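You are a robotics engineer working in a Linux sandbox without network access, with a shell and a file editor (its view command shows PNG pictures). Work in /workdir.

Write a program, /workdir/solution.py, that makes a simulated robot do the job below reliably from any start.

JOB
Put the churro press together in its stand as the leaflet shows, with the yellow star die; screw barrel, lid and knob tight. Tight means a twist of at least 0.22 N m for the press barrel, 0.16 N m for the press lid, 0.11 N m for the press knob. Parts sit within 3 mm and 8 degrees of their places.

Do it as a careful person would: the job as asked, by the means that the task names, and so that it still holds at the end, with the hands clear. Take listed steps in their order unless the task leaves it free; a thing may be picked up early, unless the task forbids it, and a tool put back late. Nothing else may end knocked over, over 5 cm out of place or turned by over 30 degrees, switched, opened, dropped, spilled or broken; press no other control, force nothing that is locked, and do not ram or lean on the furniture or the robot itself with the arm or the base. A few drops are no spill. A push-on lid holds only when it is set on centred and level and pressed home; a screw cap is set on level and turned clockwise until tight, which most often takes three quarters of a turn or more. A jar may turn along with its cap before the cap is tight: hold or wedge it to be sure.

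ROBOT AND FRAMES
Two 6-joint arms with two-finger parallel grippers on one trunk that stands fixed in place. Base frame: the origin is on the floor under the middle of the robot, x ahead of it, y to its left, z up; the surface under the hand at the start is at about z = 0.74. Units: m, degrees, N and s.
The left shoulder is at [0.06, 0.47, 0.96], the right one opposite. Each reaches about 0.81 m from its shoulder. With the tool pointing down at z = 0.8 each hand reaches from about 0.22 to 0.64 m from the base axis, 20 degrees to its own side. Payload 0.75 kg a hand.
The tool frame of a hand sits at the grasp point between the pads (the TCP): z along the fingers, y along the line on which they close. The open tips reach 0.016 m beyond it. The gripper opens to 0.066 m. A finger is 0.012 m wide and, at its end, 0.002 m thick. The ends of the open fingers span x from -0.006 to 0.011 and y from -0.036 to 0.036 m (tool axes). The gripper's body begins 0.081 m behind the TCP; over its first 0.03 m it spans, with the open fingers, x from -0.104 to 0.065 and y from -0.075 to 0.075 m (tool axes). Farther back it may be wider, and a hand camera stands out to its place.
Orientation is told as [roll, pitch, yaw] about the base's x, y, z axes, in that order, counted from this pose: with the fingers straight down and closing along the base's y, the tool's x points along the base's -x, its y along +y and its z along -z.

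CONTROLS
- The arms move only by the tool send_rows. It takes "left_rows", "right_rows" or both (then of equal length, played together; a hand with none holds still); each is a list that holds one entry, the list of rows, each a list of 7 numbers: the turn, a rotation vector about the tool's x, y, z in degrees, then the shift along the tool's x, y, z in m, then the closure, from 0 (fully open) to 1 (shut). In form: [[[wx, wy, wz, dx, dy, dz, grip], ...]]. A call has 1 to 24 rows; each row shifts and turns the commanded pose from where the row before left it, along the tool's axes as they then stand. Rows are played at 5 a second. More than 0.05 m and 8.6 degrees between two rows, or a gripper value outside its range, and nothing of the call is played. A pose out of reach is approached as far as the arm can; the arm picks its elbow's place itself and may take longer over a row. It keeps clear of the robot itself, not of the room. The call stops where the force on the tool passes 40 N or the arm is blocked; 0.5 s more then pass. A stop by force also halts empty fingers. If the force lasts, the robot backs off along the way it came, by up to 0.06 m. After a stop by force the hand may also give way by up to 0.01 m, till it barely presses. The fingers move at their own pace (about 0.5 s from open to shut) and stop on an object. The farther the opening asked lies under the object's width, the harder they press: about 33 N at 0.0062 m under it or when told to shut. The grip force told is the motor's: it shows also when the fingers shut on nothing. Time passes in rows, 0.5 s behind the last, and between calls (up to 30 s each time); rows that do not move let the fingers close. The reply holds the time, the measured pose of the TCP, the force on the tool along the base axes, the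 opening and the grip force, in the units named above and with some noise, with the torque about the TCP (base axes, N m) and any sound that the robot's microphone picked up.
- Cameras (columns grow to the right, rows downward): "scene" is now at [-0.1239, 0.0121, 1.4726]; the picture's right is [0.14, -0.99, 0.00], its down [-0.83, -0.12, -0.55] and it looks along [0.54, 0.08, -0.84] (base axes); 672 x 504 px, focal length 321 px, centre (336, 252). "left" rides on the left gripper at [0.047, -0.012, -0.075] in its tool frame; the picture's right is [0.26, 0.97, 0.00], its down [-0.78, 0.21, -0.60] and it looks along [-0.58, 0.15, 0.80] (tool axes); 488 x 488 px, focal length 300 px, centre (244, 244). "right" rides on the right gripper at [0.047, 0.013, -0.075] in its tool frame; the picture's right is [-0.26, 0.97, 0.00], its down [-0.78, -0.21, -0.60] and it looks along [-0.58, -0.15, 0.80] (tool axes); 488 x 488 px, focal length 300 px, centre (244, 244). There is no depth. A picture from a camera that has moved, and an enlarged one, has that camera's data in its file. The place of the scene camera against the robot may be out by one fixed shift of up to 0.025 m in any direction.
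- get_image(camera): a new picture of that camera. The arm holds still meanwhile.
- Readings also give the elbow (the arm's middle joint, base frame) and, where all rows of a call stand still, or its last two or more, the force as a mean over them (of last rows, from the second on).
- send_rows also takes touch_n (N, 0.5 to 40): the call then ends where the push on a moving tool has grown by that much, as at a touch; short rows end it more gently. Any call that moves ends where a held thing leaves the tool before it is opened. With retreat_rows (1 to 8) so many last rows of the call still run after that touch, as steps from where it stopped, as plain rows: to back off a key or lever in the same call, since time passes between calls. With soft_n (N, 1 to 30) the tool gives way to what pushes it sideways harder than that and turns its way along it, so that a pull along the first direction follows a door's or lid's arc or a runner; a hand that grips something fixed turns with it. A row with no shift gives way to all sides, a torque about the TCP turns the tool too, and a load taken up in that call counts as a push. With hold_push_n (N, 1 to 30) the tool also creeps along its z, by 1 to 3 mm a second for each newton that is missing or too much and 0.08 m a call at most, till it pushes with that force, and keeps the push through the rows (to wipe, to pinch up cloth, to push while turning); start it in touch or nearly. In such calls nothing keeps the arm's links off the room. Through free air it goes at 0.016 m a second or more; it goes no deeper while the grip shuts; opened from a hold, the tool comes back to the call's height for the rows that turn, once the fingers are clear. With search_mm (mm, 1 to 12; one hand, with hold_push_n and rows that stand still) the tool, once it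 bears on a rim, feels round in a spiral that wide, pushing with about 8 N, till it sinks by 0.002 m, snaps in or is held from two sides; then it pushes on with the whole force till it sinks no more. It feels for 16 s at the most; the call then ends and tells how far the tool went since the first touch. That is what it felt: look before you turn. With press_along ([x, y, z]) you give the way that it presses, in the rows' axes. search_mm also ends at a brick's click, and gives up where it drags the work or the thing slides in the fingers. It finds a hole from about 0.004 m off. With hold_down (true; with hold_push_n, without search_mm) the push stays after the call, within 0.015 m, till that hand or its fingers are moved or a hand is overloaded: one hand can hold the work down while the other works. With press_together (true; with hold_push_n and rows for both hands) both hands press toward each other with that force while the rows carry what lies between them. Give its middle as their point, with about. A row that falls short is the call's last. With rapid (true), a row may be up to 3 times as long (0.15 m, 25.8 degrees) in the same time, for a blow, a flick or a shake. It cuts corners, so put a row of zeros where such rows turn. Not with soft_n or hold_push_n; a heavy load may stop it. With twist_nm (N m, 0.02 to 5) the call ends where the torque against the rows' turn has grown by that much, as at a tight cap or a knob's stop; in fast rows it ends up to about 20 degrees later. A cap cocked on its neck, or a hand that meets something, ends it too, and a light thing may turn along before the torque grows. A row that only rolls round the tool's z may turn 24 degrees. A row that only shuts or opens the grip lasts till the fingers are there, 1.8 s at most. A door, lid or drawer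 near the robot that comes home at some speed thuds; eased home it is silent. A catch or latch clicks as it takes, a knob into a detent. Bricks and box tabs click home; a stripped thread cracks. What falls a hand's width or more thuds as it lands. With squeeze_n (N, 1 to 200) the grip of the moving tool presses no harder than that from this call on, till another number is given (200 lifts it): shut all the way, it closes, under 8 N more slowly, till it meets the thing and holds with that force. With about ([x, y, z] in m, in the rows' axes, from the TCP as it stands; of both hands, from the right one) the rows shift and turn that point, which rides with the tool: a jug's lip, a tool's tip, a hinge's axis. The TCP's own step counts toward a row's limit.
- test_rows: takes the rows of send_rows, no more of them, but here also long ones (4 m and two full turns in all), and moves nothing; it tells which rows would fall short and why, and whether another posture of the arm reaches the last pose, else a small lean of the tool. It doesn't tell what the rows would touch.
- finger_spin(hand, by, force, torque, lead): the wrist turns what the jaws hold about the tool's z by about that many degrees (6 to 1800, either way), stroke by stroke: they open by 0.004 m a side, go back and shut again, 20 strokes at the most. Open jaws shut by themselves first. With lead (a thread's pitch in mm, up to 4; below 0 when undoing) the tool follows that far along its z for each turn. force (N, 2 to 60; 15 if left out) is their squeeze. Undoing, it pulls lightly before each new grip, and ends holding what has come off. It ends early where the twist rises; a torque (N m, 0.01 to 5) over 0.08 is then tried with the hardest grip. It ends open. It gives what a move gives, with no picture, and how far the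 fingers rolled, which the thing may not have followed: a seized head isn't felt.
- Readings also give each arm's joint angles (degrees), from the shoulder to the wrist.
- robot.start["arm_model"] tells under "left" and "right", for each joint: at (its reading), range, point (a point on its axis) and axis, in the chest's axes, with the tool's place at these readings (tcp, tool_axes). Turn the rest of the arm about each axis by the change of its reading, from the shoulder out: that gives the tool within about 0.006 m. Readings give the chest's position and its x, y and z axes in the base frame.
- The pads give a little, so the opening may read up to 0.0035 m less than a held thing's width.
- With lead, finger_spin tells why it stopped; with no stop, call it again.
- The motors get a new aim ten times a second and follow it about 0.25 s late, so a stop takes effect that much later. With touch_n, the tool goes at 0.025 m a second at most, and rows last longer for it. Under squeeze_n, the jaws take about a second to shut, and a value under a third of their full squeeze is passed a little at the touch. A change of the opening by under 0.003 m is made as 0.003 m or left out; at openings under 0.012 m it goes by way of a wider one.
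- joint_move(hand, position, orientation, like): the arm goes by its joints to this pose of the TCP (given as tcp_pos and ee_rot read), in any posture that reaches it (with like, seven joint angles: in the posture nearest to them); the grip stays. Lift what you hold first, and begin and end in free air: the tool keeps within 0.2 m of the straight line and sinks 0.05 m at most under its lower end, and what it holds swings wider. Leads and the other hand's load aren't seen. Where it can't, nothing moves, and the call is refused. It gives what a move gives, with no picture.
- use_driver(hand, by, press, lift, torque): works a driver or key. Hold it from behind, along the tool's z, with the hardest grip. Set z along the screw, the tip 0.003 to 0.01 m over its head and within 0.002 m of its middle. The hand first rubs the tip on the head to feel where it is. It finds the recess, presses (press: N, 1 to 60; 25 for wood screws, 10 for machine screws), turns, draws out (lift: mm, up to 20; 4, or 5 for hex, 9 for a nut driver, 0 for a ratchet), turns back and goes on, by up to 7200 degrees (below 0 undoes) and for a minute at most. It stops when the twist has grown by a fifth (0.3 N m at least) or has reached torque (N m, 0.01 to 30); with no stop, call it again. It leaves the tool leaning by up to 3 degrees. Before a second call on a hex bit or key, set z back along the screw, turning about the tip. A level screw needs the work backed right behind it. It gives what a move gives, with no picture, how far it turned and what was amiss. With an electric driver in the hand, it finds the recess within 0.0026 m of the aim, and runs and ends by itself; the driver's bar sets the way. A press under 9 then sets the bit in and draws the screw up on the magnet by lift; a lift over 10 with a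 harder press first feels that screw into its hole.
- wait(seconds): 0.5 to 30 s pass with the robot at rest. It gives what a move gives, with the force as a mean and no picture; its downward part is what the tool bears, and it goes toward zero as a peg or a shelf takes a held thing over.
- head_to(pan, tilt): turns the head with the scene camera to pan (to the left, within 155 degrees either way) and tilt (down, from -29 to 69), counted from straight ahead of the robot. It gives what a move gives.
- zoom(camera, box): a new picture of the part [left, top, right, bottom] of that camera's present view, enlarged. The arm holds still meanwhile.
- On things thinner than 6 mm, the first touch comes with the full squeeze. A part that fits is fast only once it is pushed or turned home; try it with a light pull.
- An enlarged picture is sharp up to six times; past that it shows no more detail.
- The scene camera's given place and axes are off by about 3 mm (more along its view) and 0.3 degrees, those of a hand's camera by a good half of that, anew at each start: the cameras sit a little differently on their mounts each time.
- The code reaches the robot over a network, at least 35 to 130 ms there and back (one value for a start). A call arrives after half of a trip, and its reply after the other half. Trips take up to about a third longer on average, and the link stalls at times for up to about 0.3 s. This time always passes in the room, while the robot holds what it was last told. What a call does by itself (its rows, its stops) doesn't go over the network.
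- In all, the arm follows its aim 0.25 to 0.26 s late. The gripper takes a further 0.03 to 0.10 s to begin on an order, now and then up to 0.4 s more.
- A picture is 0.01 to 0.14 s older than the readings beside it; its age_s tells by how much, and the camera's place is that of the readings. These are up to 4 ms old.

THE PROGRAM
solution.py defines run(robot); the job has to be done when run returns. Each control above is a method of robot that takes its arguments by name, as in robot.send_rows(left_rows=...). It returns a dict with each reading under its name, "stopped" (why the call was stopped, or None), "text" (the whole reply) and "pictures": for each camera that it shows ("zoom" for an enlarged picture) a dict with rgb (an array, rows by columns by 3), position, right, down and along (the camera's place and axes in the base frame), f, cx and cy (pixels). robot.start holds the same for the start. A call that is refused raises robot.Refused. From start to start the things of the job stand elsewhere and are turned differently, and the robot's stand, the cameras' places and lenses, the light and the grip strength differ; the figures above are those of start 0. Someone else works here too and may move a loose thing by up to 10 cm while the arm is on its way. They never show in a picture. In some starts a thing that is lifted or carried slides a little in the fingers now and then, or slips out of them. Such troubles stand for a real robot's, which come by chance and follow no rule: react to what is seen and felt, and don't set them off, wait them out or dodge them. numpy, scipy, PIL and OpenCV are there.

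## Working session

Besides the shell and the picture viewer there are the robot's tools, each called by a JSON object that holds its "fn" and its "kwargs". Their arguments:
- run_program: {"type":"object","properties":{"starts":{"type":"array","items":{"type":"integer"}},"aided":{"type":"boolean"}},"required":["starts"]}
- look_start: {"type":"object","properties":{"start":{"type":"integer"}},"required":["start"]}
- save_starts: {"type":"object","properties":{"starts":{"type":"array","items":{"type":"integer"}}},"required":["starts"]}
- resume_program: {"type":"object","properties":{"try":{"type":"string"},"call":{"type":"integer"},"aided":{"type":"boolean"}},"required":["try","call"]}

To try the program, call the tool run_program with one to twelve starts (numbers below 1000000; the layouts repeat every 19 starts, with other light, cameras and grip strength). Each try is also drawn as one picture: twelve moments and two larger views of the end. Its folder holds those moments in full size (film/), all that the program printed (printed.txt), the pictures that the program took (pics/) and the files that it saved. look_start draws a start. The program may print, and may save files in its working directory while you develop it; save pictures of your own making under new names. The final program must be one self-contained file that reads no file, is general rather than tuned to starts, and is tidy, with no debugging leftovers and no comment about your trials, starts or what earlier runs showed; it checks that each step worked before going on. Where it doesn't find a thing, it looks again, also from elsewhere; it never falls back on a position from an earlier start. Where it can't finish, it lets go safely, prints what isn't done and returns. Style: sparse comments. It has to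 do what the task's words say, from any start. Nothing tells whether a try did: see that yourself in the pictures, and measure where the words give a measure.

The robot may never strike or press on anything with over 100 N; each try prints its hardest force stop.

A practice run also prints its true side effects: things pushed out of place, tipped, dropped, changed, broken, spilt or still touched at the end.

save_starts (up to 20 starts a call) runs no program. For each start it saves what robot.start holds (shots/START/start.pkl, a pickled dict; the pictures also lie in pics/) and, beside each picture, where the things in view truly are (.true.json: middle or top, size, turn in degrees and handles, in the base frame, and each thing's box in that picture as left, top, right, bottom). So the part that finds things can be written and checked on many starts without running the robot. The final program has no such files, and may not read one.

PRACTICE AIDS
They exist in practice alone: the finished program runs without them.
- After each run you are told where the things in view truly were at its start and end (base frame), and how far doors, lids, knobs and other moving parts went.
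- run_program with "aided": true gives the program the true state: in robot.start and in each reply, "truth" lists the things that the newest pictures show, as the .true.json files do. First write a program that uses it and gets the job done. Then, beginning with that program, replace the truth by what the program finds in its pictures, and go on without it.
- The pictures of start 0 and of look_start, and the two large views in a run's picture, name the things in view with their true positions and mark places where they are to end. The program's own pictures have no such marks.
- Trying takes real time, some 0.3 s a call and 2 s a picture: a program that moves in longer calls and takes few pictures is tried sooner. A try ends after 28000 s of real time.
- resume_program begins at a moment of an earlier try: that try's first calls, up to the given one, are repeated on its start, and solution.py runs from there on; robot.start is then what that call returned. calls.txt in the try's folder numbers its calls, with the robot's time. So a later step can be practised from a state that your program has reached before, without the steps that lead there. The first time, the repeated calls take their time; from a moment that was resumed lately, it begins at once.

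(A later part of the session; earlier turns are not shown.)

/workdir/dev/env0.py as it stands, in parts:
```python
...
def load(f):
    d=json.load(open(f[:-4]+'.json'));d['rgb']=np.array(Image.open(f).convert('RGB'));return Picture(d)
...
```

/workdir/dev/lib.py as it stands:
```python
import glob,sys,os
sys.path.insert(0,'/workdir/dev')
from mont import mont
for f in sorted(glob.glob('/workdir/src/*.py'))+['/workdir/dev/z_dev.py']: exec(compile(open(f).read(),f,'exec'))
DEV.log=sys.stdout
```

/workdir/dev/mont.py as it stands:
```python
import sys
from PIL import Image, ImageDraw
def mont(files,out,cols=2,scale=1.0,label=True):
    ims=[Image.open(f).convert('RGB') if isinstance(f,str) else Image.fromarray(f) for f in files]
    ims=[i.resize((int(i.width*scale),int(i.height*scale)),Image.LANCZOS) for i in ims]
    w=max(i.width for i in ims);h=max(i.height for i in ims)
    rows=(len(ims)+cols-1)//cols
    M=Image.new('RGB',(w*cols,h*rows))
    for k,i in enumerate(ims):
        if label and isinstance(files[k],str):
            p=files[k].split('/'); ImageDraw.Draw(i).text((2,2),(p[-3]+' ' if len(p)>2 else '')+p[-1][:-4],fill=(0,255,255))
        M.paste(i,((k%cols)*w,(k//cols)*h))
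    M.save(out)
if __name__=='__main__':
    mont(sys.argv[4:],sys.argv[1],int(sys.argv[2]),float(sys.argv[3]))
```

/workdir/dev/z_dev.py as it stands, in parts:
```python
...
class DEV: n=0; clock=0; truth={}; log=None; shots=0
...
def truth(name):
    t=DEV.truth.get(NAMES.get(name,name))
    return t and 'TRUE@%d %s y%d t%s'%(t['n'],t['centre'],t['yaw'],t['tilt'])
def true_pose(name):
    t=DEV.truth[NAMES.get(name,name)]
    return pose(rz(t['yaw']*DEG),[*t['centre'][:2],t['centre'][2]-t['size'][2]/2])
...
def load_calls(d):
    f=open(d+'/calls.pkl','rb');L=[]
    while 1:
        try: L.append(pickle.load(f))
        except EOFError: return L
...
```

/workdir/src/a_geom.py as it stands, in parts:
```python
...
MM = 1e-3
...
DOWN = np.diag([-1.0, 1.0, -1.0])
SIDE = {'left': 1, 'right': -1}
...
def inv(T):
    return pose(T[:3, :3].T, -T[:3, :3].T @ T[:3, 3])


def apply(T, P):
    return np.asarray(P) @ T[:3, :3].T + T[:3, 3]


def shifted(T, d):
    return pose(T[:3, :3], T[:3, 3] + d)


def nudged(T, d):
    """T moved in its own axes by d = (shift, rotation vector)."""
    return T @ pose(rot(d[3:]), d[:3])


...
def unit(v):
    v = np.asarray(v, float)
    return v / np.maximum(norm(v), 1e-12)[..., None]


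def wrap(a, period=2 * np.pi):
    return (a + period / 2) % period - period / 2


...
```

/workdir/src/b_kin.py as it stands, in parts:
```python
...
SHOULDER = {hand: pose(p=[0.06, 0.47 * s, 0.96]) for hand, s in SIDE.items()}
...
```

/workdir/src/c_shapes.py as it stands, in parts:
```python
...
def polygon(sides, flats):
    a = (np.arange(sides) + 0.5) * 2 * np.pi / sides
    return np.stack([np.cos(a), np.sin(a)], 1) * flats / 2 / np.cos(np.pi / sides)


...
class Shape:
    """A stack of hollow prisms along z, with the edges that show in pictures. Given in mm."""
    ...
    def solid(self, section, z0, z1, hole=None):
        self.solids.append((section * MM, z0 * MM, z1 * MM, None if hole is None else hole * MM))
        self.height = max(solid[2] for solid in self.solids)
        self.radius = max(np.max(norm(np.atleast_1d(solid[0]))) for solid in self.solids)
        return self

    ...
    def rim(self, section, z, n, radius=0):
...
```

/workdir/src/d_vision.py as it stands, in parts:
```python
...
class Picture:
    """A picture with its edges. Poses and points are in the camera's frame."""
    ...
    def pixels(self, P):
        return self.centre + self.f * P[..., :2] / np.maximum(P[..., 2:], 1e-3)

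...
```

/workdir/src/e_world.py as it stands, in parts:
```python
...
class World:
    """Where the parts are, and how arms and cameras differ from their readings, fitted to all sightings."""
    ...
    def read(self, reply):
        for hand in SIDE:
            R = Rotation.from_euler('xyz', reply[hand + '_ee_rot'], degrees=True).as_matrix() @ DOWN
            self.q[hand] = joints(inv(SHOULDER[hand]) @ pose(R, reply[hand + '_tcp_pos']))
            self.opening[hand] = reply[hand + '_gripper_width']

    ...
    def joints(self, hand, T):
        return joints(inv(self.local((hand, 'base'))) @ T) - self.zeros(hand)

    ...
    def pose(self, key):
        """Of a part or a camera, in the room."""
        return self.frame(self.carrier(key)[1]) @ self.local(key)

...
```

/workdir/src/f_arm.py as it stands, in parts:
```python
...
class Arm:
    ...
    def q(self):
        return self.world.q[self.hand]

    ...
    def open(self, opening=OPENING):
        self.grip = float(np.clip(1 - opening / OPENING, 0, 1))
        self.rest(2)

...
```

```bash
cd /workdir && f=runs/021_start22/log.txt; grep -v "  see \|screw\|lower" $f | cut -c1-150 | sed 's/piston/p/; s/  */ /g' | cut -d' ' -f2- | awk '/line up/{printf "(%s %s %s %s) ",$4,$5,$6,$7;next}{print}' | head -70; grep screw $f | awk '{printf "%s:%s/%s ",$4,$5,$7}'; grep screw $f | awk 'NR%6==0{printf "%s:%s%s%s ",$4,$15,$16,$17}'
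```

```text
941 1073 regained [-0.04 1.07 0.3 0.08 -0.17 -0.04]
942 1078 travel right [ 43. 21. 113. 2. 44. -48.] miss [-0.05 -0.15 0.29 0.25 -0.1 -0.45]
(up [ 2.40 1.94) (up [-0.47 -0.94 -5.16) (up [-0.76 -0.41 0.84) (up [ 0.33 0.69) 954 1095 CLOSED bar 21.1 32.9 [ 3.27 3.12 1.30 0.17 -0.19 -0.08]
956 1097 in hand bar 21.1 (3.6 0.0 -17.7 lean 1.0 yaw -180) TRUE@956 [0.334, -0.21, 0.791] y-90 t1
958 1102 travel right [61. 18. 72. 3. 88. 65.] miss [ 0.05 0.93 -0.73 0.03 0.61 -0.03]
964 1102 in hand bar 21.1 (3.3 0.1 -17.6 lean 1.3 yaw -180) TRUE@964 [0.279, -0.073, 1.013] y176 t1
(up [-0.53 -0.10 -6.29) (up [-0.07 0.18 -3.35) (up [ 1.24 -0.65) (up [-1.21 0.55 0.34) (up [ 0.85 -0.83) (up [ 0.36 0.58) (up [-1.05 -0.78 -2.62) (up [-0.13 -0.37 1.26) 990 1139 SUNK bar left 1.4 (0.3 -0.6 223.7 lean 0.7 yaw 180)
995 1150 travel right [ 6. 26. 105. 1. 47. -38.] miss [ 0.22 0.17 0.45 0.2 -0.5 0.19]
(up [ 1.65 0.07) (up [-0.65 1.14 -6.13) ([ 1.36 -2.04 1.04) ([-0.74 1.19 -0.96 -0.15) ([-0.24 0.01 0.74 -0.14) 1169 CLOSED knob 28.2 32.6 [ 0.33 0.14 0.70 -0.17 -0.36 -0.01]
1171 in hand knob 28.2 (-0.5 -0.0 -27.6 lean 0.5 yaw 150) TRUE@1010 [0.476, -0.425, 0.788] y-166 t1
1180 travel right [ 69. 25. 60. 2. 94. -153.] miss [ 0.01 0.52 0.49 0.03 -0.48 -0.18]
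1180 hidden p scene
1180 in hand knob 28.2 (-0.6 0.2 -27.6 lean 1.0 yaw 150) TRUE@1018 [0.233, -0.022, 1.016] y11 t2
([-0.54 -0.67 -2.69 0.68) ([-0.01 -0.03 -3.00 0.74) ([ 0.00 -0.65 -0.72) ([ 1.97 1.27 1.56) ([-0.86 0.30 -2.69 -0.72) ([-0.14 -1.10 0.37 -0.37) ([-0.69 0.14 0.85 -0.30) ([-0.00 -0.74 0.18 -0.44) ([-1.41 0.29 -0.45 -0.37) ([ 0.19 -0.96 0.96) 1216 SUNK knob left 0.1 (-0.5 -0.4 244.1 lean 0.8 yaw 15)
1216 CHECKPOINT knob 1037
1217 PRESS 15
1228 T 317.97382126568056 knob [0.265, -0.042, 0.997] y54.0 t1; p [0.266, -0.041, 0.89] y40.0 t1; bar [0.265, -0.043, 0.97] y170.0 t1;
1234 OFF [ 2.91 3.60 0.93 0.07 -0.65 -4.70]
([ 2.91 3.60 0.93) ([ 0.34 -0.02 -2.63) ([ 0.30 0.76 5.09) ([ 0.50 0.16 -0.59) 1245 PRESS 15
1255 T 637.8004237915369 knob [0.266, -0.041, 0.996] y94.0 t1; p [0.267, -0.041, 0.89] y36.0 t1; bar [0.267, -0.041, 0.97] y167.0 t1;
1262 OFF [ 1.14 0.70 -4.03 0.56 0.09 5.84]
([ 1.14 0.70 -4.03) ([-0.34 -0.87 -5.20 0.35) ([ 0.56 0.26 -0.07) 1270 PRESS 15
1281 T 957.6848471678436 knob [0.264, -0.042, 0.995] y135.0 t1; p [0.266, -0.041, 0.89] y33.0 t1; bar [0.266, -0.042, 0.97] y163.0 t1;
1287 OFF [ 3.29 3.86 2.85 0.56 -0.18 1.60]
([ 3.29 3.86 2.85) ([-0.33 2.11 3.67 0.99) ([-0.91 -0.80 1.21 0.14) ([ 1.09 1.19 1.97) ([ 0.84 -1.23 -5.44) ([-0.04 0.20 1.12 0.07) 1304 PRESS 15
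1314 T 1277.6848471678436 knob [0.266, -0.041, 0.994] y175.0 t1; p [0.267, -0.041, 0.89] y29.0 t1; bar [0.267, -0.04, 0.97] y159.0 t1;
1320 OFF [ 1.35 -0.10 1.69 -0.29 -0.10 -2.62]
([ 1.35 -0.10 1.69) ([-1.12 0.89 0.66 -0.20) ([ 0.11 -0.53 -0.83) 1329 PRESS 15
1339 T 1597.271907066959 knob [0.266, -0.041, 0.993] y-144.0 t1; p [0.267, -0.041, 0.89] y25.0 t1; bar [0.267, -0.04, 0.97] y155.0 t1;
1346 OFF [ 1.79 0.30 0.49 0.25 -0.35 -6.91]
([ 1.79 0.30 0.49) ([ 0.67 -0.52 -0.62) ([-0.87 0.65 0.92 0.57) ([-0.10 -0.72 0.24 -0.22) 1356 PRESS 15
1367 T 1917.012687438327 knob [0.266, -0.042, 0.992] y-104.0 t1; p [0.267, -0.041, 0.89] y21.0 t1; bar [0.267, -0.041, 0.97] y151.0 t1;
1373 OFF [ 2.80 1.43 2.56 0.24 -0.27 3.76]
([ 2.80 1.43 2.56) ([ 0.28 0.13 0.38) ([-0.00 0.38 0.94 0.23) 1382 PRESS 15
1403 T 2237.012687438327 knob [0.266, -0.041, 0.991] y-63.0 t1; p [0.267, -0.041, 0.89] y-23.0 t1; bar [0.267, -0.041, 0.97] y107.0 t1;
1409 OFF [ 2.63 1.36 2.08 0.71 -0.48 0.29]
([ 2.63 1.36 2.08) ([-1.35 0.15 -0.71 0.51) ([ 0.11 -0.65 6.80) ([-0.28 -0.01 -0.22 0.64) 1420 PRESS 22
1431 T 2347.012687438327 knob [0.266, -0.042, 0.991] y-171.0 t1; p [0.267, -0.041, 0.89] y-128.0 t1; bar [0.266, -0.042, 0.97] y2.0 t1;
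1435 OFF [ 2.03 1.66 2.22 0.89 -0.12 -4.32]
([ 2.03 1.66 2.22) ([ 1.99 -0.28 -2.62) ([-0.75 2.01 4.57 0.55) ([ 0.43 -0.60 -1.39) 1446 STOP right stopped in row 4 (right hand): the force on the tool passed its limit at 40 N (the readings are from after the stop); the comman
1447 regained [ 0. 0.98 0.41 0. -0.01 0. ]
1447 Traceback (most recent call last):
File "solution.py", line 1346, in run
a.press(F);note('PRESS',F)
~~~~~~~^^^
File "solution.py", line 851, in press
self.play(self.aim + np.outer([0.25, 0.5, 0.75, 1], give))
~~~~~~~~~^^^^^^^^^^^^^^^^^^^^^^^^^^^^^^^^^^^^^^^^^^^^^^^^^
File "solution.py", line 696, in play
raise Trouble(f'the {self.hand} arm was stopped')
the right arm was stopped

80:-0.08/0.38 160:-0.02/0.66 240:-0.04/0.68 317:-0.11/0.58 397:-0.04/0.17 477:-0.06/0.23 557:-0.05/0.50 637:-0.05/0.45 717:-0.05/0.19 797:-0.08/0.35 877:-0.05/0.41 957:-0.04/0.55 1037:-0.03/0.28 1117:-0.06/0.26 1197:-0.07/0.51 1277:-0.09/0.40 1357:-0.06/0.59 1437:-0.04/0.78 1517:-0.03/0.35 1597:-0.02/0.51 1677:-0.05/0.73 1757:-0.04/0.52 1837:-0.02/0.44 1917:-0.02/0.66 1997:-0.06/0.52 2077:-0.09/0.53 2087:-0.05/0.52 2097:-0.07/0.39 2107:-0.09/0.42 2117:-0.04/0.38 2127:-0.04/0.29 2137:-0.07/0.35 2147:-0.05/0.36 2157:-0.05/0.37 2167:-0.06/0.52 2177:-0.10/0.50 2187:-0.09/0.61 2197:-0.19/0.92 2207:-0.18/0.79 2217:-0.24/1.17 2227:-0.26/1.17 2237:-0.24/1.19 2247:-0.26/1.01 2257:-0.21/1.04 2267:-0.29/1.21 2277:-0.22/1.03 2287:-0.23/1.13 2297:-0.22/0.91 2307:-0.21/1.05 2317:-0.22/0.71 2327:-0.23/1.19 2337:-0.18/0.84 2347:-0.15/0.66 477:[4.7,11.4,21.8] 957:[2.7,7.7,9.0] 1437:[-2.1,-1.9,23.5] 1917:[-2.5,-5.2,10.4] 2117:[2.9,6.9,21.0] 2177:[2.8,6.8,17.9] 2237:[3.8,8.7,21.1] 2297:[3.0,4.8,27.7] 
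```

```bash
cd /workdir && cat > dev/u4.py <<'E'
exec(open('/workdir/dev/lib.py').read())
L=load_calls('runs/'+sys.argv[1]);w=World();h=sys.argv[2];A=None
for n,name,k,r in L:
    if 'clock' not in r: continue
    w.read(r)
    if name=='joint_move' and k['hand']==h:
        A=inv(SHOULDER[h])@pose(Rotation.from_euler('xyz',k['orientation'],degrees=True).as_matrix()@DOWN,k['position']);continue
    if name!='send_rows' or h+'_rows' not in k or A is None: continue
    Q=[]
    for row in k[h+'_rows'][0]: A=nudged(A,np.r_[row[3:6],np.radians(row[:3])]);Q.append(joints(A))
    if int(sys.argv[3])<=n<=int(sys.argv[4]) and (len(Q)==10 or len(sys.argv)>5):
        print(n,len(Q),'aim',np.degrees(Q[-1][:5]),'lag',np.degrees(Q[-1]-w.q[h])[:5],'exc',np.degrees(Q[3]-Q[-1])[:3] if len(Q)==10 else '')
E
python3 dev/u4.py 021_start22 right 1015 1180
```

```text
1021 10 aim [64.41 21.73 62.63  2.54 91.98] lag [ 0.17 -2.94  0.5   0.12 -0.54] exc [-0.7   2.46 -4.3 ]
1022 10 aim [64.41 20.89 64.55  2.55 90.08] lag [ 0.2  -2.73  0.32 -0.01 -0.15] exc [-0.71  2.39 -4.15]
1023 10 aim [64.38 20.74 64.92  2.55 89.86] lag [ 0.01 -2.38 -0.53  0.05  0.24] exc [-0.71  2.38 -4.12]
1024 10 aim [64.23 21.24 63.86  2.56 90.44] lag [ 0.14 -1.99 -0.62  0.02  0.38] exc [-0.7   2.42 -4.21]
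1025 10 aim [64.29 21.19 64.24  2.55 90.1 ] lag [ 0.02 -2.56  0.01  0.1  -0.03] exc [-0.7   2.4  -4.18]
1026 10 aim [64.27 21.05 64.42  2.56 90.06] lag [ 0.14 -2.58 -0.1   0.05  0.  ] exc [-0.7   2.4  -4.17]
1027 10 aim [64.32 21.03 64.34  2.55 90.15] lag [ 0.1  -2.59 -0.05 -0.    0.1 ] exc [-0.7   2.4  -4.17]
1028 10 aim [64.3  20.94 64.46  2.55 90.12] lag [ 0.24 -2.66  0.15  0.08 -0.08] exc [-0.7   2.39 -4.16]
1029 10 aim [64.4  20.89 64.6   2.55 90.04] lag [ 0.12 -2.88  0.29  0.05 -0.08] exc [-0.71  2.39 -4.14]
1030 10 aim [64.36 20.79 64.64  2.55 90.09] lag [ 0.13 -2.83  0.14  0.05  0.  ] exc [-0.71  2.39 -4.14]
1039 10 aim [64.36 22.2  68.09  2.45 88.15] lag [ 0.01 -0.33  0.53 -0.11  0.54] exc [-0.   -0.   -0.03]
1040 10 aim [64.36 22.2  68.13  2.45 88.1 ] lag [ 0.   -0.25  0.43 -0.07  0.34] exc [ 0.   -0.   -0.03]
1041 10 aim [64.36 22.2  68.17  2.45 88.06] lag [-0.18 -0.16  0.3  -0.17  0.44] exc [ 0.   -0.   -0.03]
1042 10 aim [64.36 22.2  68.21  2.45 88.02] lag [ 0.06 -0.27  0.41 -0.1   0.35] exc [-0.   -0.   -0.02]
1048 10 aim [64.29 22.55 66.42  2.48 88.44] lag [ 0.12 -0.68  0.53  0.03 -0.39] exc [-0.7  -1.62 -4.87]
1049 10 aim [64.53 22.41 67.13  1.85 87.67] lag [ 0.13 -0.83 -0.22 -0.02  0.13] exc [-0.69 -1.71 -4.74]
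1050 10 aim [64.53 22.61 65.84  1.84 88.75] lag [ 0.11 -0.6  -0.46 -0.07  0.27] exc [-0.69 -1.55 -4.98]
1053 10 aim [64.53 24.17 67.04  1.77 88.87] lag [-0.06  0.83  0.78 -0.05  0.14] exc [-0.   -0.   -0.02]
1054 10 aim [64.53 24.17 67.09  1.77 88.83] lag [-0.05  0.88  0.66 -0.01  0.36] exc [-0.   -0.   -0.02]
1055 10 aim [64.53 24.17 67.13  1.77 88.79] lag [ 0.07  0.96  0.5  -0.04  0.34] exc [ 0.   -0.   -0.02]
1056 10 aim [64.53 24.17 67.17  1.77 88.75] lag [ 0.04  0.93  0.53 -0.07  0.2 ] exc [ 0.   -0.   -0.02]
1062 10 aim [64.56 20.94 65.52  1.69 89.07] lag [ 0.13 -2.59  0.4  -0.04 -0.28] exc [-0.69  2.45 -4.01]
1063 10 aim [64.46 20.42 67.33  1.88 87.49] lag [ 0.05 -2.63  0.48  0.04 -0.42] exc [-0.69  2.39 -3.9 ]
1066 10 aim [64.46 21.97 68.54  1.81 87.62] lag [-0.08 -0.59  0.78 -0.16 -0.07] exc [-0.   -0.   -0.03]
1067 10 aim [64.46 21.97 68.58  1.81 87.58] lag [-0.19 -0.47  0.65 -0.28 -0.24] exc [-0.   -0.   -0.03]
1068 10 aim [64.46 21.97 68.62  1.81 87.53] lag [-0.17 -0.53  0.71 -0.29  0.12] exc [ 0.   -0.   -0.02]
1069 10 aim [64.46 21.97 68.66  1.81 87.49] lag [-0.16 -0.47  0.6  -0.08 -0.03] exc [-0.   -0.   -0.02]
1075 10 aim [64.42 22.8  67.26  1.81 87.91] lag [ 0.18 -0.67  0.27 -0.05 -0.31] exc [-0.69 -1.71 -4.65]
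1076 10 aim [64.52 22.32 67.35  1.9  87.25] lag [ 0.19 -1.    0.59  0.06 -0.41] exc [-0.69 -1.64 -4.76]
1077 10 aim [64.58 22.07 67.51  1.9  87.34] lag [ 0.13 -0.91  0.07  0.06 -0.29] exc [-0.69 -1.62 -4.8 ]
1078 10 aim [64.53 22.42 66.58  1.9  87.92] lag [-0.03 -0.53  0.53  0.09 -0.48] exc [-0.69 -1.55 -4.91]
1079 10 aim [64.43 22.31 67.37  1.9  87.24] lag [ 0.03 -0.63  0.05  0.11 -0.13] exc [-0.7  -1.64 -4.76]
1082 10 aim [64.43 23.87 68.58  1.83 87.38] lag [-0.12  0.8   0.95 -0.06  0.03] exc [-0.   -0.   -0.02]
1083 10 aim [64.43 23.88 68.62  1.83 87.34] lag [-0.1   0.79  0.97 -0.17 -0.23] exc [ 0.   -0.   -0.02]
1084 10 aim [64.43 23.88 68.65  1.83 87.3 ] lag [-0.09  0.72  0.97 -0.04  0.03] exc [-0.   -0.   -0.02]
1085 10 aim [64.43 23.88 68.69  1.83 87.25] lag [-0.07  0.9   0.67 -0.16  0.19] exc [-0.   -0.   -0.02]
1091 10 aim [64.4  22.53 67.64  2.08 86.89] lag [ 0.18 -0.61  0.51  0.05 -0.51] exc [-0.7  -1.74 -4.68]
1092 10 aim [64.66 22.71 67.23  1.87 87.24] lag [ 0.16 -0.53  0.53  0.01 -0.41] exc [-0.69 -1.72 -4.71]
1095 10 aim [64.66 24.27 68.43  1.8  87.4 ] lag [ 0.07  1.48  0.9  -0.03 -0.01] exc [-0.   -0.   -0.02]
1096 10 aim [64.66 24.28 68.47  1.8  87.35] lag [ 0.09  1.53  0.8  -0.    0.08] exc [ 0.   -0.   -0.02]
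1097 10 aim [64.66 24.28 68.51  1.8  87.31] lag [ 0.13  1.22  1.25 -0.06 -0.35] exc [-0.   -0.   -0.02]
1098 10 aim [64.66 24.28 68.55  1.8  87.27] lag [ 0.14  1.3   1.11 -0.13 -0.25] exc [-0.   -0.   -0.02]
1104 10 aim [64.48 22.8  67.51  2.03 87.27] lag [ 0.01 -0.53  0.76 -0.   -0.62] exc [-0.7  -1.78 -4.63]
1105 10 aim [64.38 22.77 67.7   2.03 87.13] lag [ 0.14 -0.76  0.93 -0.02 -0.89] exc [-0.7  -1.79 -4.6 ]
1106 10 aim [64.58 22.23 68.38  1.88 86.27] lag [ 0.12 -0.71  0.83 -0.02 -0.6 ] exc [-0.7  -1.81 -4.6 ]
1109 10 aim [64.58 23.79 69.59  1.8  86.43] lag [ 0.08  1.32  1.05 -0.08  0.01] exc [ 0.   -0.   -0.02]
1110 10 aim [64.58 23.79 69.63  1.8  86.39] lag [-0.01  1.28  1.08  0.01 -0.14] exc [-0.   -0.   -0.02]
1111 10 aim [64.58 23.8  69.66  1.8  86.35] lag [-0.02  1.22  1.11 -0.02 -0.19] exc [-0.   -0.   -0.02]
1112 10 aim [64.58 23.8  69.7   1.8  86.31] lag [ 0.01  1.09  1.33 -0.07 -0.41] exc [ 0.   -0.   -0.02]
1118 10 aim [64.44 22.67 68.32  1.95 86.49] lag [ 0.05 -0.36  0.7   0.01 -0.56] exc [-0.7  -1.79 -4.51]
1119 10 aim [64.45 22.72 68.17  1.87 86.6 ] lag [ 0.09 -0.52  0.77 -0.05 -0.76] exc [-0.69 -1.78 -4.53]
1122 10 aim [64.45 24.28 69.37  1.8  86.71] lag [ 0.02  1.03  1.73 -0.2  -0.52] exc [ 0.   -0.   -0.02]
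1123 10 aim [64.45 24.29 69.4   1.8  86.67] lag [-0.03  1.17  1.54 -0.2  -0.44] exc [ 0.   -0.   -0.02]
1145 10 aim [64.36 23.28 67.64  1.99 86.9 ] lag [ 0.22 -0.4   1.11 -0.06 -1.19] exc [-0.69 -1.81 -4.51]
1146 10 aim [64.56 22.68 68.74  1.89 85.79] lag [ 0.2  -1.05  0.85 -0.14 -0.87] exc [-0.69 -1.86 -4.44]
1147 10 aim [64.51 22.54 67.67  1.89 87.  ] lag [ 0.2  -1.16  1.07 -0.08 -1.11] exc [-0.7  -1.69 -4.71]
1166 10 aim [64.67 22.55 68.09  1.76 87.06] lag [-0.04 -0.68  1.25  0.09 -0.99] exc [-0.69 -1.75 -4.61]
1167 10 aim [64.3  22.3  69.    2.07 85.93] lag [ 0.19 -0.92  0.76  0.02 -0.92] exc [-0.7  -1.82 -4.49]
1168 10 aim [64.49 22.62 67.63  2.05 86.97] lag [ 0.14 -0.87  0.96 -0.04 -1.03] exc [-0.7  -1.69 -4.69]
```

```bash
cd /workdir && cat >> dev/lib.py <<'E'
import types
_m=types.ModuleType('<run_path>');_m.__dict__.update(globals());sys.modules['<run_path>']=_m
def load_mosaic(s):
    n,tr,(w,m)=pickle.load(open(f'/workdir/runs/015_start{s}/cp_mosaic.pkl','rb'));return tr,w,m
E
cat > dev/u5.py <<'E'
exec(open('/workdir/dev/lib.py').read())
tr,w,m=load_mosaic(10)
print({k:(v['rgb'].shape,v['f'],v['cx'],v['cy']) for k,v in m.items()})
a=m['scene']['rgb'];b=np.hstack([cv2.resize(m[h]['rgb'],(504,504),interpolation=cv2.INTER_AREA) for h in SIDE]+[cv2.resize(load_mosaic(7)[2]['scene']['rgb'],(1008,504),interpolation=cv2.INTER_AREA)])
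cv2.imwrite('v/a.png',np.vstack([a,b])[...,::-1])
E
python3 dev/u5.py
```

```text
{'scene': ((1008, 2016, 3), 1289.2, 1008.0, 528.0), 'left': ((976, 976, 3), 600.2, 488.0, 488.0), 'right': ((976, 976, 3), 600.2, 488.0, 488.0)}
```

View /workdir/v/a.png

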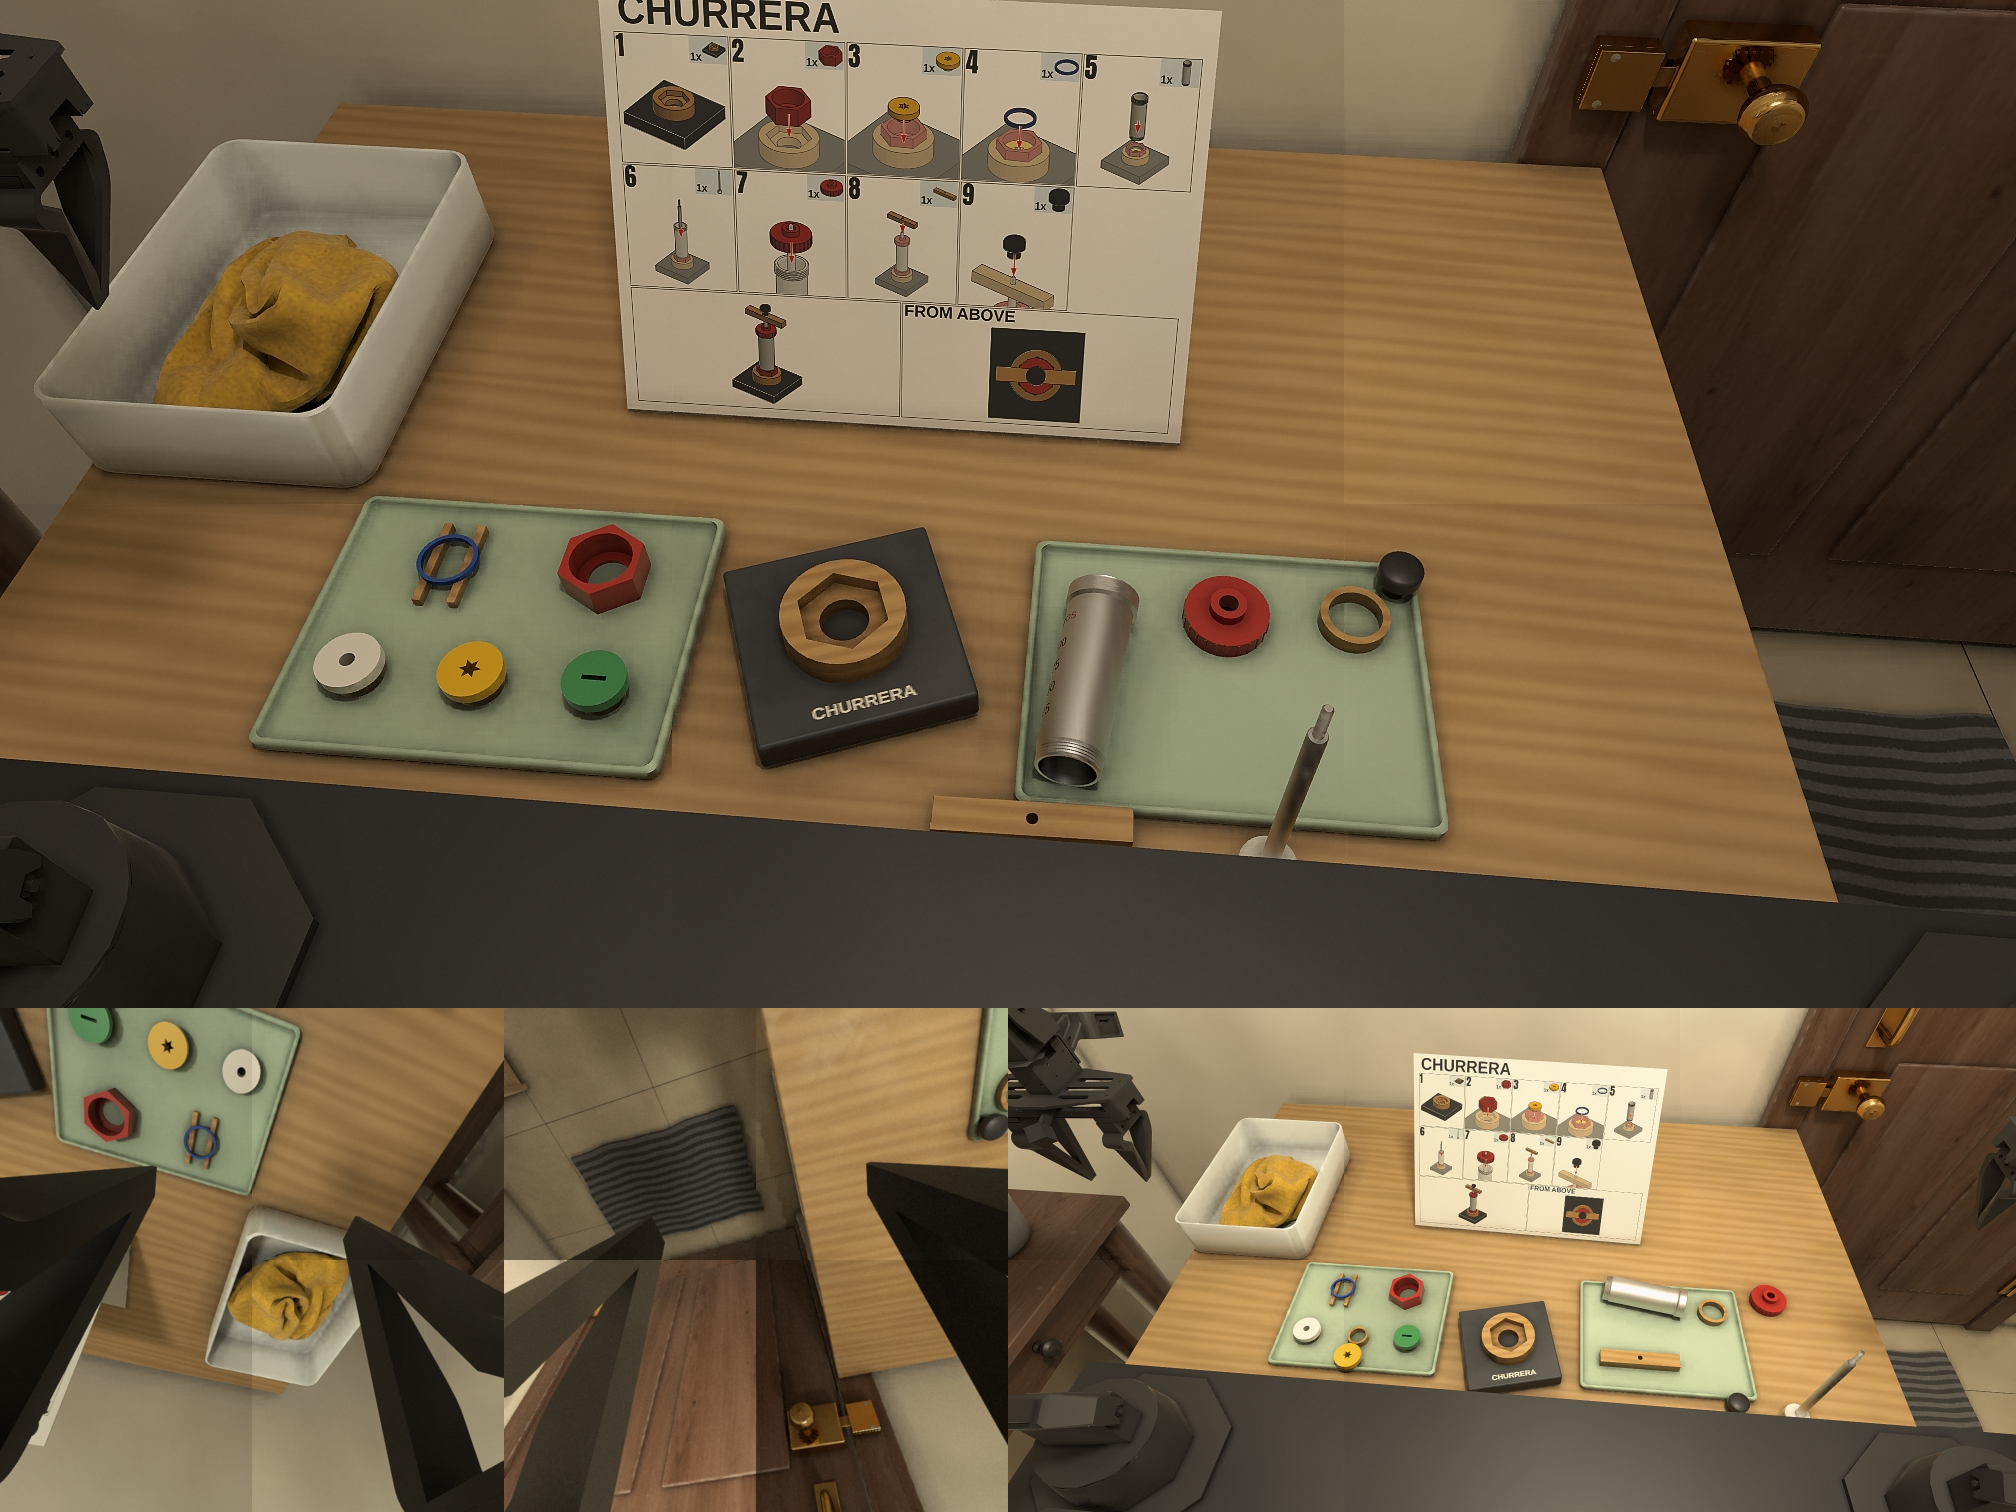

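```bash
cd /workdir && python3 - <<'E'
import json
names=['press stand','nozzle ring','star die','sealing ring','press barrel','press piston','press lid','handle bar','press knob','nozzle tray']
for s in range(19):
    T={}
    for c in ['left','right','scene']:
        for t in json.load(open(f'shots/{s}/pics/000_{c}.true.json'))['things']: T[t['name']]=t
    print(s,' '.join('%s %d,%d%s'%(n.split()[1][:3],T[n]['centre'][0]*100+.5,T[n]['centre'][1]*100,'y%d'%T[n]['yaw'] if n=='press stand' else 'T' if T[n]['tilt']>30 else '') if n in T else '--' for n in names))
E
cat > dev/u6.py <<'E'
exec(open('/workdir/dev/lib.py').read())
pts={'nozzle ring':[(23,0,23.8),(-23,0,23.8),(0,23,23.8)],'star die':[(14,0,17.8),(-14,0,17.8),(0,14,17.8)],'flat die':[(0,14,17.8),(0,-14,17.8)],'round die':[(14,0,17.8),(-14,0,17.8)],'press lid':[(20,0,13.5),(-20,0,13.5),(0,20,13.5)],'press knob':[(0,0,24)],'handle bar':[(30,0,15),(-30,0,15)],'press barrel':[(0,0,60),(0,0,40),(0,0,80)],'press stand':[(58,58,28),(-58,58,28),(58,-58,28)],'nozzle tray':[(0,0,6),(105,0,6),(-105,0,6)],'table':0}
R={}
for s in range(19):
  for c in ['scene','left','right']:
    f=f'shots/{s}/pics/000_{c}';cam=json.load(open(f+'.json'));im=cv2.imread(f+'.png')[...,::-1].astype('f')/255;hsv=cv2.cvtColor(im,cv2.COLOR_RGB2HSV)
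    DEV.truth={t['name']:t for t in json.load(open(f+'.true.json'))['things']}
    for n,t in DEV.truth.items():
        if n not in pts or t['tilt']>20: continue
        b=t['box'];
        if min(b)<3 or max(b[2]-im.shape[1],b[3]-im.shape[0])>-3: continue
        pr=lambda P:(lambda Q:np.c_[Q@cam['right'],Q@cam['down']]/(Q@cam['along'])[:,None]*cam['f']+[cam['cx'],cam['cy']])(P-cam['position'])
        uv=pr(apply(true_pose(n),np.array(pts[n])*MM))-pr(np.array([t['centre']]))+[(b[0]+b[2])/2,(b[1]+b[3])/2]
        v=hsv[uv[:,1].astype(int).clip(0,487),uv[:,0].astype(int).clip(0,im.shape[1]-1)];v[:,0]=wrap(v[:,0]-120,360)+120
        R.setdefault((n,c=='scene'),[]).append(np.median(v,0)*[1,100,100])
for k in sorted(R): print(k,len(R[k]),*[np.percentile(np.array(R[k])[:,j],[0,15,50,85,100]).round().astype(int) for j in range(3)])
E
python3 dev/u6.py
```

```text
0 sta 51,8y68 rin 48,27 die 50,43T rin 48,38 bar 49,-6 pis 45,-31 lid 48,-15 bar 39,-11 kno 55,-16 tra 44,33
1 sta 46,2y-96 rin 47,23 die 31,29 rin 48,33 bar 49,-10 pis 56,-29 lid 50,-20 bar 40,-18 kno 33,-34 tra 44,28
2 sta 48,-1y-95 rin 48,13 die 31,27 rin 48,28 bar 45,-16 pis 53,-41 lid 42,-43 bar 39,-21 kno 33,-32 tra 44,23
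3 sta 33,-1y-3 rin 45,16 die 34,23 rin 43,28 bar 44,-14 pis 42,-42 lid 29,-41 bar 34,-21 kno 48,-42 tra 39,23
4 sta 38,8y-173 rin 50,30 die 31,34 rin 48,38 bar 49,-6 pis 52,-32 lid 49,-14 bar 38,-8 kno 35,-33 tra 44,33
5 sta 37,21y-86 rin 37,36 die 36,53 rin 38,48 bar 34,4 pis 39,-7 lid 40,-22 bar 29,-1 kno 26,-15 tra 34,43
6 sta 52,5y96 rin 48,24 die 33,31 rin 48,33 bar 49,-11 pis 51,-37 lid 47,-21 bar 39,-15 kno 43,-38 tra 44,28
7 sta 29,4y-76 rin 38,22 die 25,28 rin 38,33 bar 40,-17T pis 22,-37 lid 42,-38 bar 29,-16 kno 23,-29 tra 34,28
8 sta 54,4y75 rin 49,24 die 37,27 rin 48,33 bar 45,-10 pis 41,-34 lid 51,-36 bar 39,-16 kno 30,-24 tra 44,28
9 sta 41,9y86 rin 47,30 die 37,34 rin 48,38 bar 45,-6T pis 36,-30 lid 48,-17 bar 39,-11 kno 45,-29 tra 44,33
10 sta 34,14y-69 rin 38,32 die 29,38 rin 38,43 bar 32,0T pis 21,-12 lid 38,-10 bar 23,1 kno 42,-21 tra 34,38
11 sta 58,2y80 rin 53,22 die 38,29 rin 53,33 bar 56,-10 pis 58,-37 lid 51,-23 bar 44,-16 kno 36,-27 tra 49,28
12 sta 43,0y-179 rin 50,17 die 42,23 rin 53,28 bar 54,-16 pis 54,-26 lid 55,-40 bar 44,-21 kno 41,-31 tra 49,23
13 sta 48,14y177 rin 45,31 die 26,41 rin 43,43 bar 44,-5 pis 32,-19 lid 40,-17 bar 34,-7 kno 26,-17 tra 39,38
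14 sta 47,-1y92 rin 43,16 die 40,34 rin 43,27 bar 44,-18 pis 27,-29 lid 45,-27 bar 34,-21 kno 36,-41 tra 38,22
15 sta 50,0y-81 rin 49,21 die 39,23 rin 48,27 bar 47,-17T pis 51,-42 lid 37,-43 bar 39,-21 kno 28,-31 tra 43,22
16 sta 46,4y-88 rin 48,25 die 32,31 rin 48,32 bar 49,-17T pis 52,-38 lid 41,-38 bar 40,-16 kno 49,-24 tra 44,27
17 sta 52,13y180 rin 53,34 die 44,38 rin 53,43 bar 56,0 pis 40,-28 lid 54,-11 bar 44,-6 kno 32,-23 tra 49,38
18 sta 37,13y-20 rin 42,36 die 34,38 rin 43,43 bar 43,0 pis 51,-19 lid 47,-28 bar 34,-6 kno 31,-17 tra 39,38Traceback (most recent call last):
  File "/workdir/dev/u6.py", line 10, in <module>
    b=t['box'];
      ~^^^^^^^
KeyError: 'box'
```

```bash
cd /workdir && python3 -c "
import json;print(json.load(open('shots/0/pics/000_scene.true.json'))['things'][0])"; k=$(python3 -c "
import json;print([k for k in json.load(open('shots/0/pics/000_scene.true.json'))['things'][0] if 'box' in k or 'pix' in k][0])"); sed -i "s/t\['box'\]/t['$k']/" dev/u6.py; python3 dev/u6.py
python3 - <<'E'
exec(open('/workdir/dev/lib.py').read())
L=[]
for s,n in((0,'star die'),(7,'star die'),(6,'star die'),(5,'star die'),(9,'press barrel'),(7,'press barrel'),(11,'press piston'),(12,'press lid')):
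    tr,w,m=load_mosaic(s);p=Picture(m['scene']);u,v=p.pixels(apply(inv(w.pose('scene')),tr[n]['centre'])).astype(int);k=70 if 'die' in n else 140
    L.append(cv2.resize(p.rgb[v-k:v+k,u-k:u+k],(300,300),interpolation=cv2.INTER_CUBIC))
cv2.imwrite('v/a.png',np.vstack([np.hstack(L[:4]),np.hstack(L[4:])])[...,::-1])
E
```

```text
{'name': 'press stand', 'centre': [0.506, 0.087, 0.765], 'size': [0.14, 0.14, 0.051], 'yaw': 68.0, 'tilt': 0, 'foot_top_z': [0.74, 0.791], 'box': [315, 176, 380, 230]}Traceback (most recent call last):
  File "/workdir/dev/u6.py", line 10, in <module>
    b=t['box'];
      ~^^^^^^^
KeyError: 'box'
```

View /workdir/v/a.png

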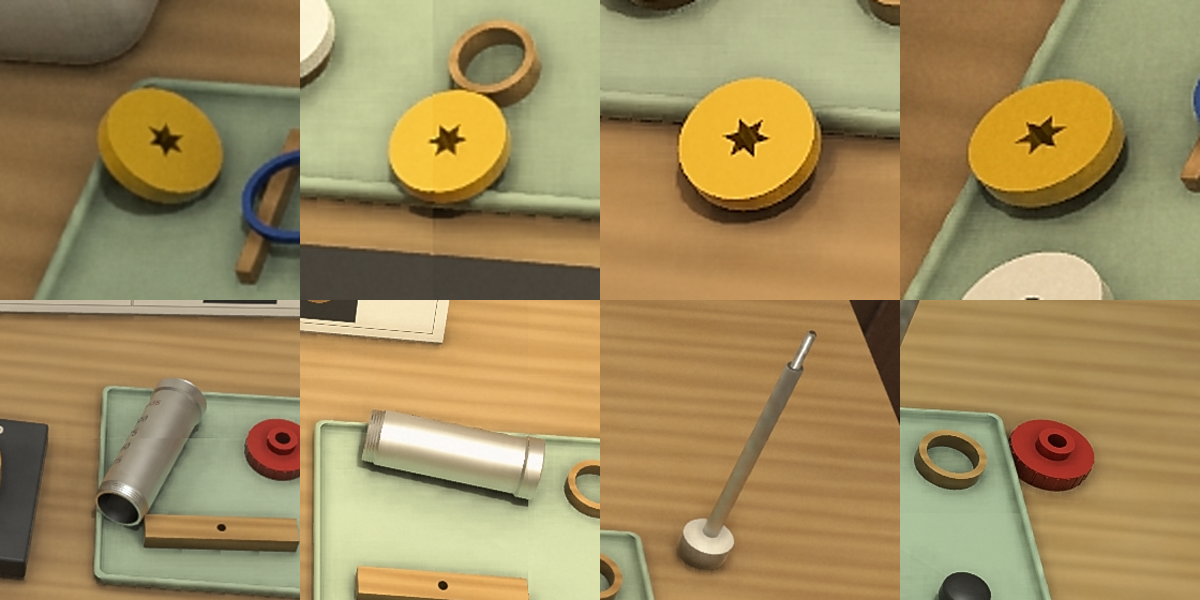

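```bash
cd /workdir && sed -i "s/b=t\['box'\]/b=t.get('box',[0])/" dev/u6.py; python3 dev/u6.py; python3 - <<'E'
exec(open('/workdir/dev/lib.py').read())
# table colour, holders
for s in (3,22,41,0,5,6,7,9,10,11,12,16):
    tr,w,m=load_mosaic(s);DEV.truth=tr;p=Picture(m['scene']);C=w.pose('scene');hsv=cv2.cvtColor(cv2.blur(p.rgb,(3,3)).astype('f')/255,cv2.COLOR_RGB2HSV)
    d=w.pose('stand')[:3,3]-true_pose('stand')[:3,3];B=shifted(true_pose('barrel tray'),d)
    def col(P):
        uv=p.pixels(apply(inv(C),np.atleast_2d(P))).round().astype(int);v=hsv[uv[:,1],uv[:,0]]*[1,100,100];return np.percentile(v,[2,50,98],axis=0).T.round().astype(int).tolist() if len(v)>50 else np.median(v,0).round().astype(int)
    G=np.stack(np.meshgrid(np.linspace(.115,.15,10),np.linspace(-.3,.4,50),[0]),-1).reshape(-1,3)
    o=[]
    H=Shape().solid(22,0,10,18).rim(22,10,48).rim(18,10,48).rim(22,0,48).rim(18,0,48)
    print(s,'table',col(B[:3,3]+G),'die',col(apply(w.pose('die'),[.013,0,.018])),'seal',col(apply(w.pose('seal'),np.c_[unit(polygon(16,1))*.019,np.full(16,.003)])),'head',col(apply(w.pose('piston'),[0,0,.006])),'bar',col(apply(w.pose('bar'),[.03,0,.015])))
E
```

```text
('flat die', False) 18 [ 54 109 113 122 130] [28 42 45 47 50] [36 39 46 57 66]
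('flat die', True) 19 [105 108 113 116 118] [38 41 45 47 48] [34 43 54 65 70]
('handle bar', False) 14 [31 32 33 35 36] [45 50 55 58 60] [ 43  60  71  93 100]
('handle bar', True) 19 [31 33 34 37 43] [45 51 55 58 62] [ 56  64  87 100 100]
('nozzle ring', False) 18 [ 5  7  8 11 23] [62 65 67 71 75] [13 49 61 71 75]
('nozzle ring', True) 19 [ 8  9 10 12 16] [52 57 61 66 71] [37 47 62 69 82]
('nozzle tray', False) 11 [37 39 40 46 61] [23 25 27 30 38] [37 40 52 61 76]
('nozzle tray', True) 19 [57 65 68 77 92] [19 21 23 26 27] [51 56 71 77 92]
('press barrel', False) 13 [ 36  43  46  68 115] [18 26 32 36 47] [19 31 51 58 64]
('press barrel', True) 14 [41 42 49 60 64] [23 26 29 35 41] [48 51 60 70 76]
('press knob', False) 14 [30 30 34 40 60] [ 8 13 17 24 33] [19 21 26 30 49]
('press knob', True) 19 [29 30 34 42 52] [11 16 21 28 33] [18 21 25 32 36]
('press lid', False) 17 [ 4  5  6  8 36] [30 65 71 74 78] [56 59 63 79 88]
('press lid', True) 19 [5 5 6 7 7] [68 71 73 76 78] [50 58 73 80 99]
('press stand', False) 15 [30 31 35 37 68] [ 7 18 23 39 49] [19 21 29 36 42]
('press stand', True) 19 [32 34 37 49 69] [ 6 10 16 19 39] [18 26 35 43 44]
('round die', False) 14 [34 37 40 45 66] [10 18 22 25 28] [ 75  77  88  96 100]
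('round die', True) 18 [30 38 47 59 79] [ 1  8 16 25 26] [ 75  81  96 100 100]
('star die', False) 14 [39 39 41 42 45] [75 80 82 84 85] [49 62 77 84 95]
('star die', True) 18 [38 39 43 45 49] [61 70 77 81 83] [ 62  74  85  96 100]
3 table [[30, 31, 42], [34, 55, 57], [41, 68, 75]] die [41 84 84] seal [223  48  40] head [36 21 99] bar [32 58 80]
22 table [[32, 33, 48], [33, 57, 59], [36, 58, 64]] die [42 85 72] seal [220  51  35] head [40 23 82] bar [33 60 65]
41 table [[32, 34, 55], [25, 51, 55], [37, 58, 64]] die [43 84 74] seal [221  56  38] head [45 15 82] bar [34 56 65]
0 table [[33, 35, 52], [10, 51, 64], [19, 60, 67]] die [44 85 71] seal [222  55  38] head [45 15 85] bar [35 55 66]
5 table [[32, 33, 40], [18, 55, 58], [27, 73, 80]] die [41 86 83] seal [221  53  45] head [40 21 96] bar [33 58 80]
6 table [[30, 33, 42], [17, 54, 69], [23, 69, 77]] die [42 79 94] seal [223  51  43] head [40 18 95] bar [33 58 76]
7 table [[33, 34, 35], [51, 54, 57], [76, 84, 90]] die [43 77 96] seal [221  47  51] head [40 26 32] bar [35 57 91]
9 table [[34, 35, 36], [47, 50, 52], [62, 69, 75]] die [45 80 93] seal [223  51  43] head [48 11 94] bar [35 54 73]
10 table [[32, 33, 34], [53, 55, 58], [53, 57, 62]] die [42 85 72] seal [223  54  37] head [30 17 23] bar [33 55 61]
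11 table [[31, 34, 58], [13, 53, 64], [19, 65, 75]] die [43 79 96] seal [222  51  41] head [43 17 94] bar [34 57 75]
12 table [[37, 39, 63], [25, 49, 52], [44, 66, 71]] die [45 81 82] seal [220  56  45] head [63 10 90] bar [38 54 73]
16 table [[31, 32, 36], [23, 52, 54], [40, 81, 95]] die [ 52  76 100] seal [223  50  51] head [ 60   0 100] bar [32 56 90]
```

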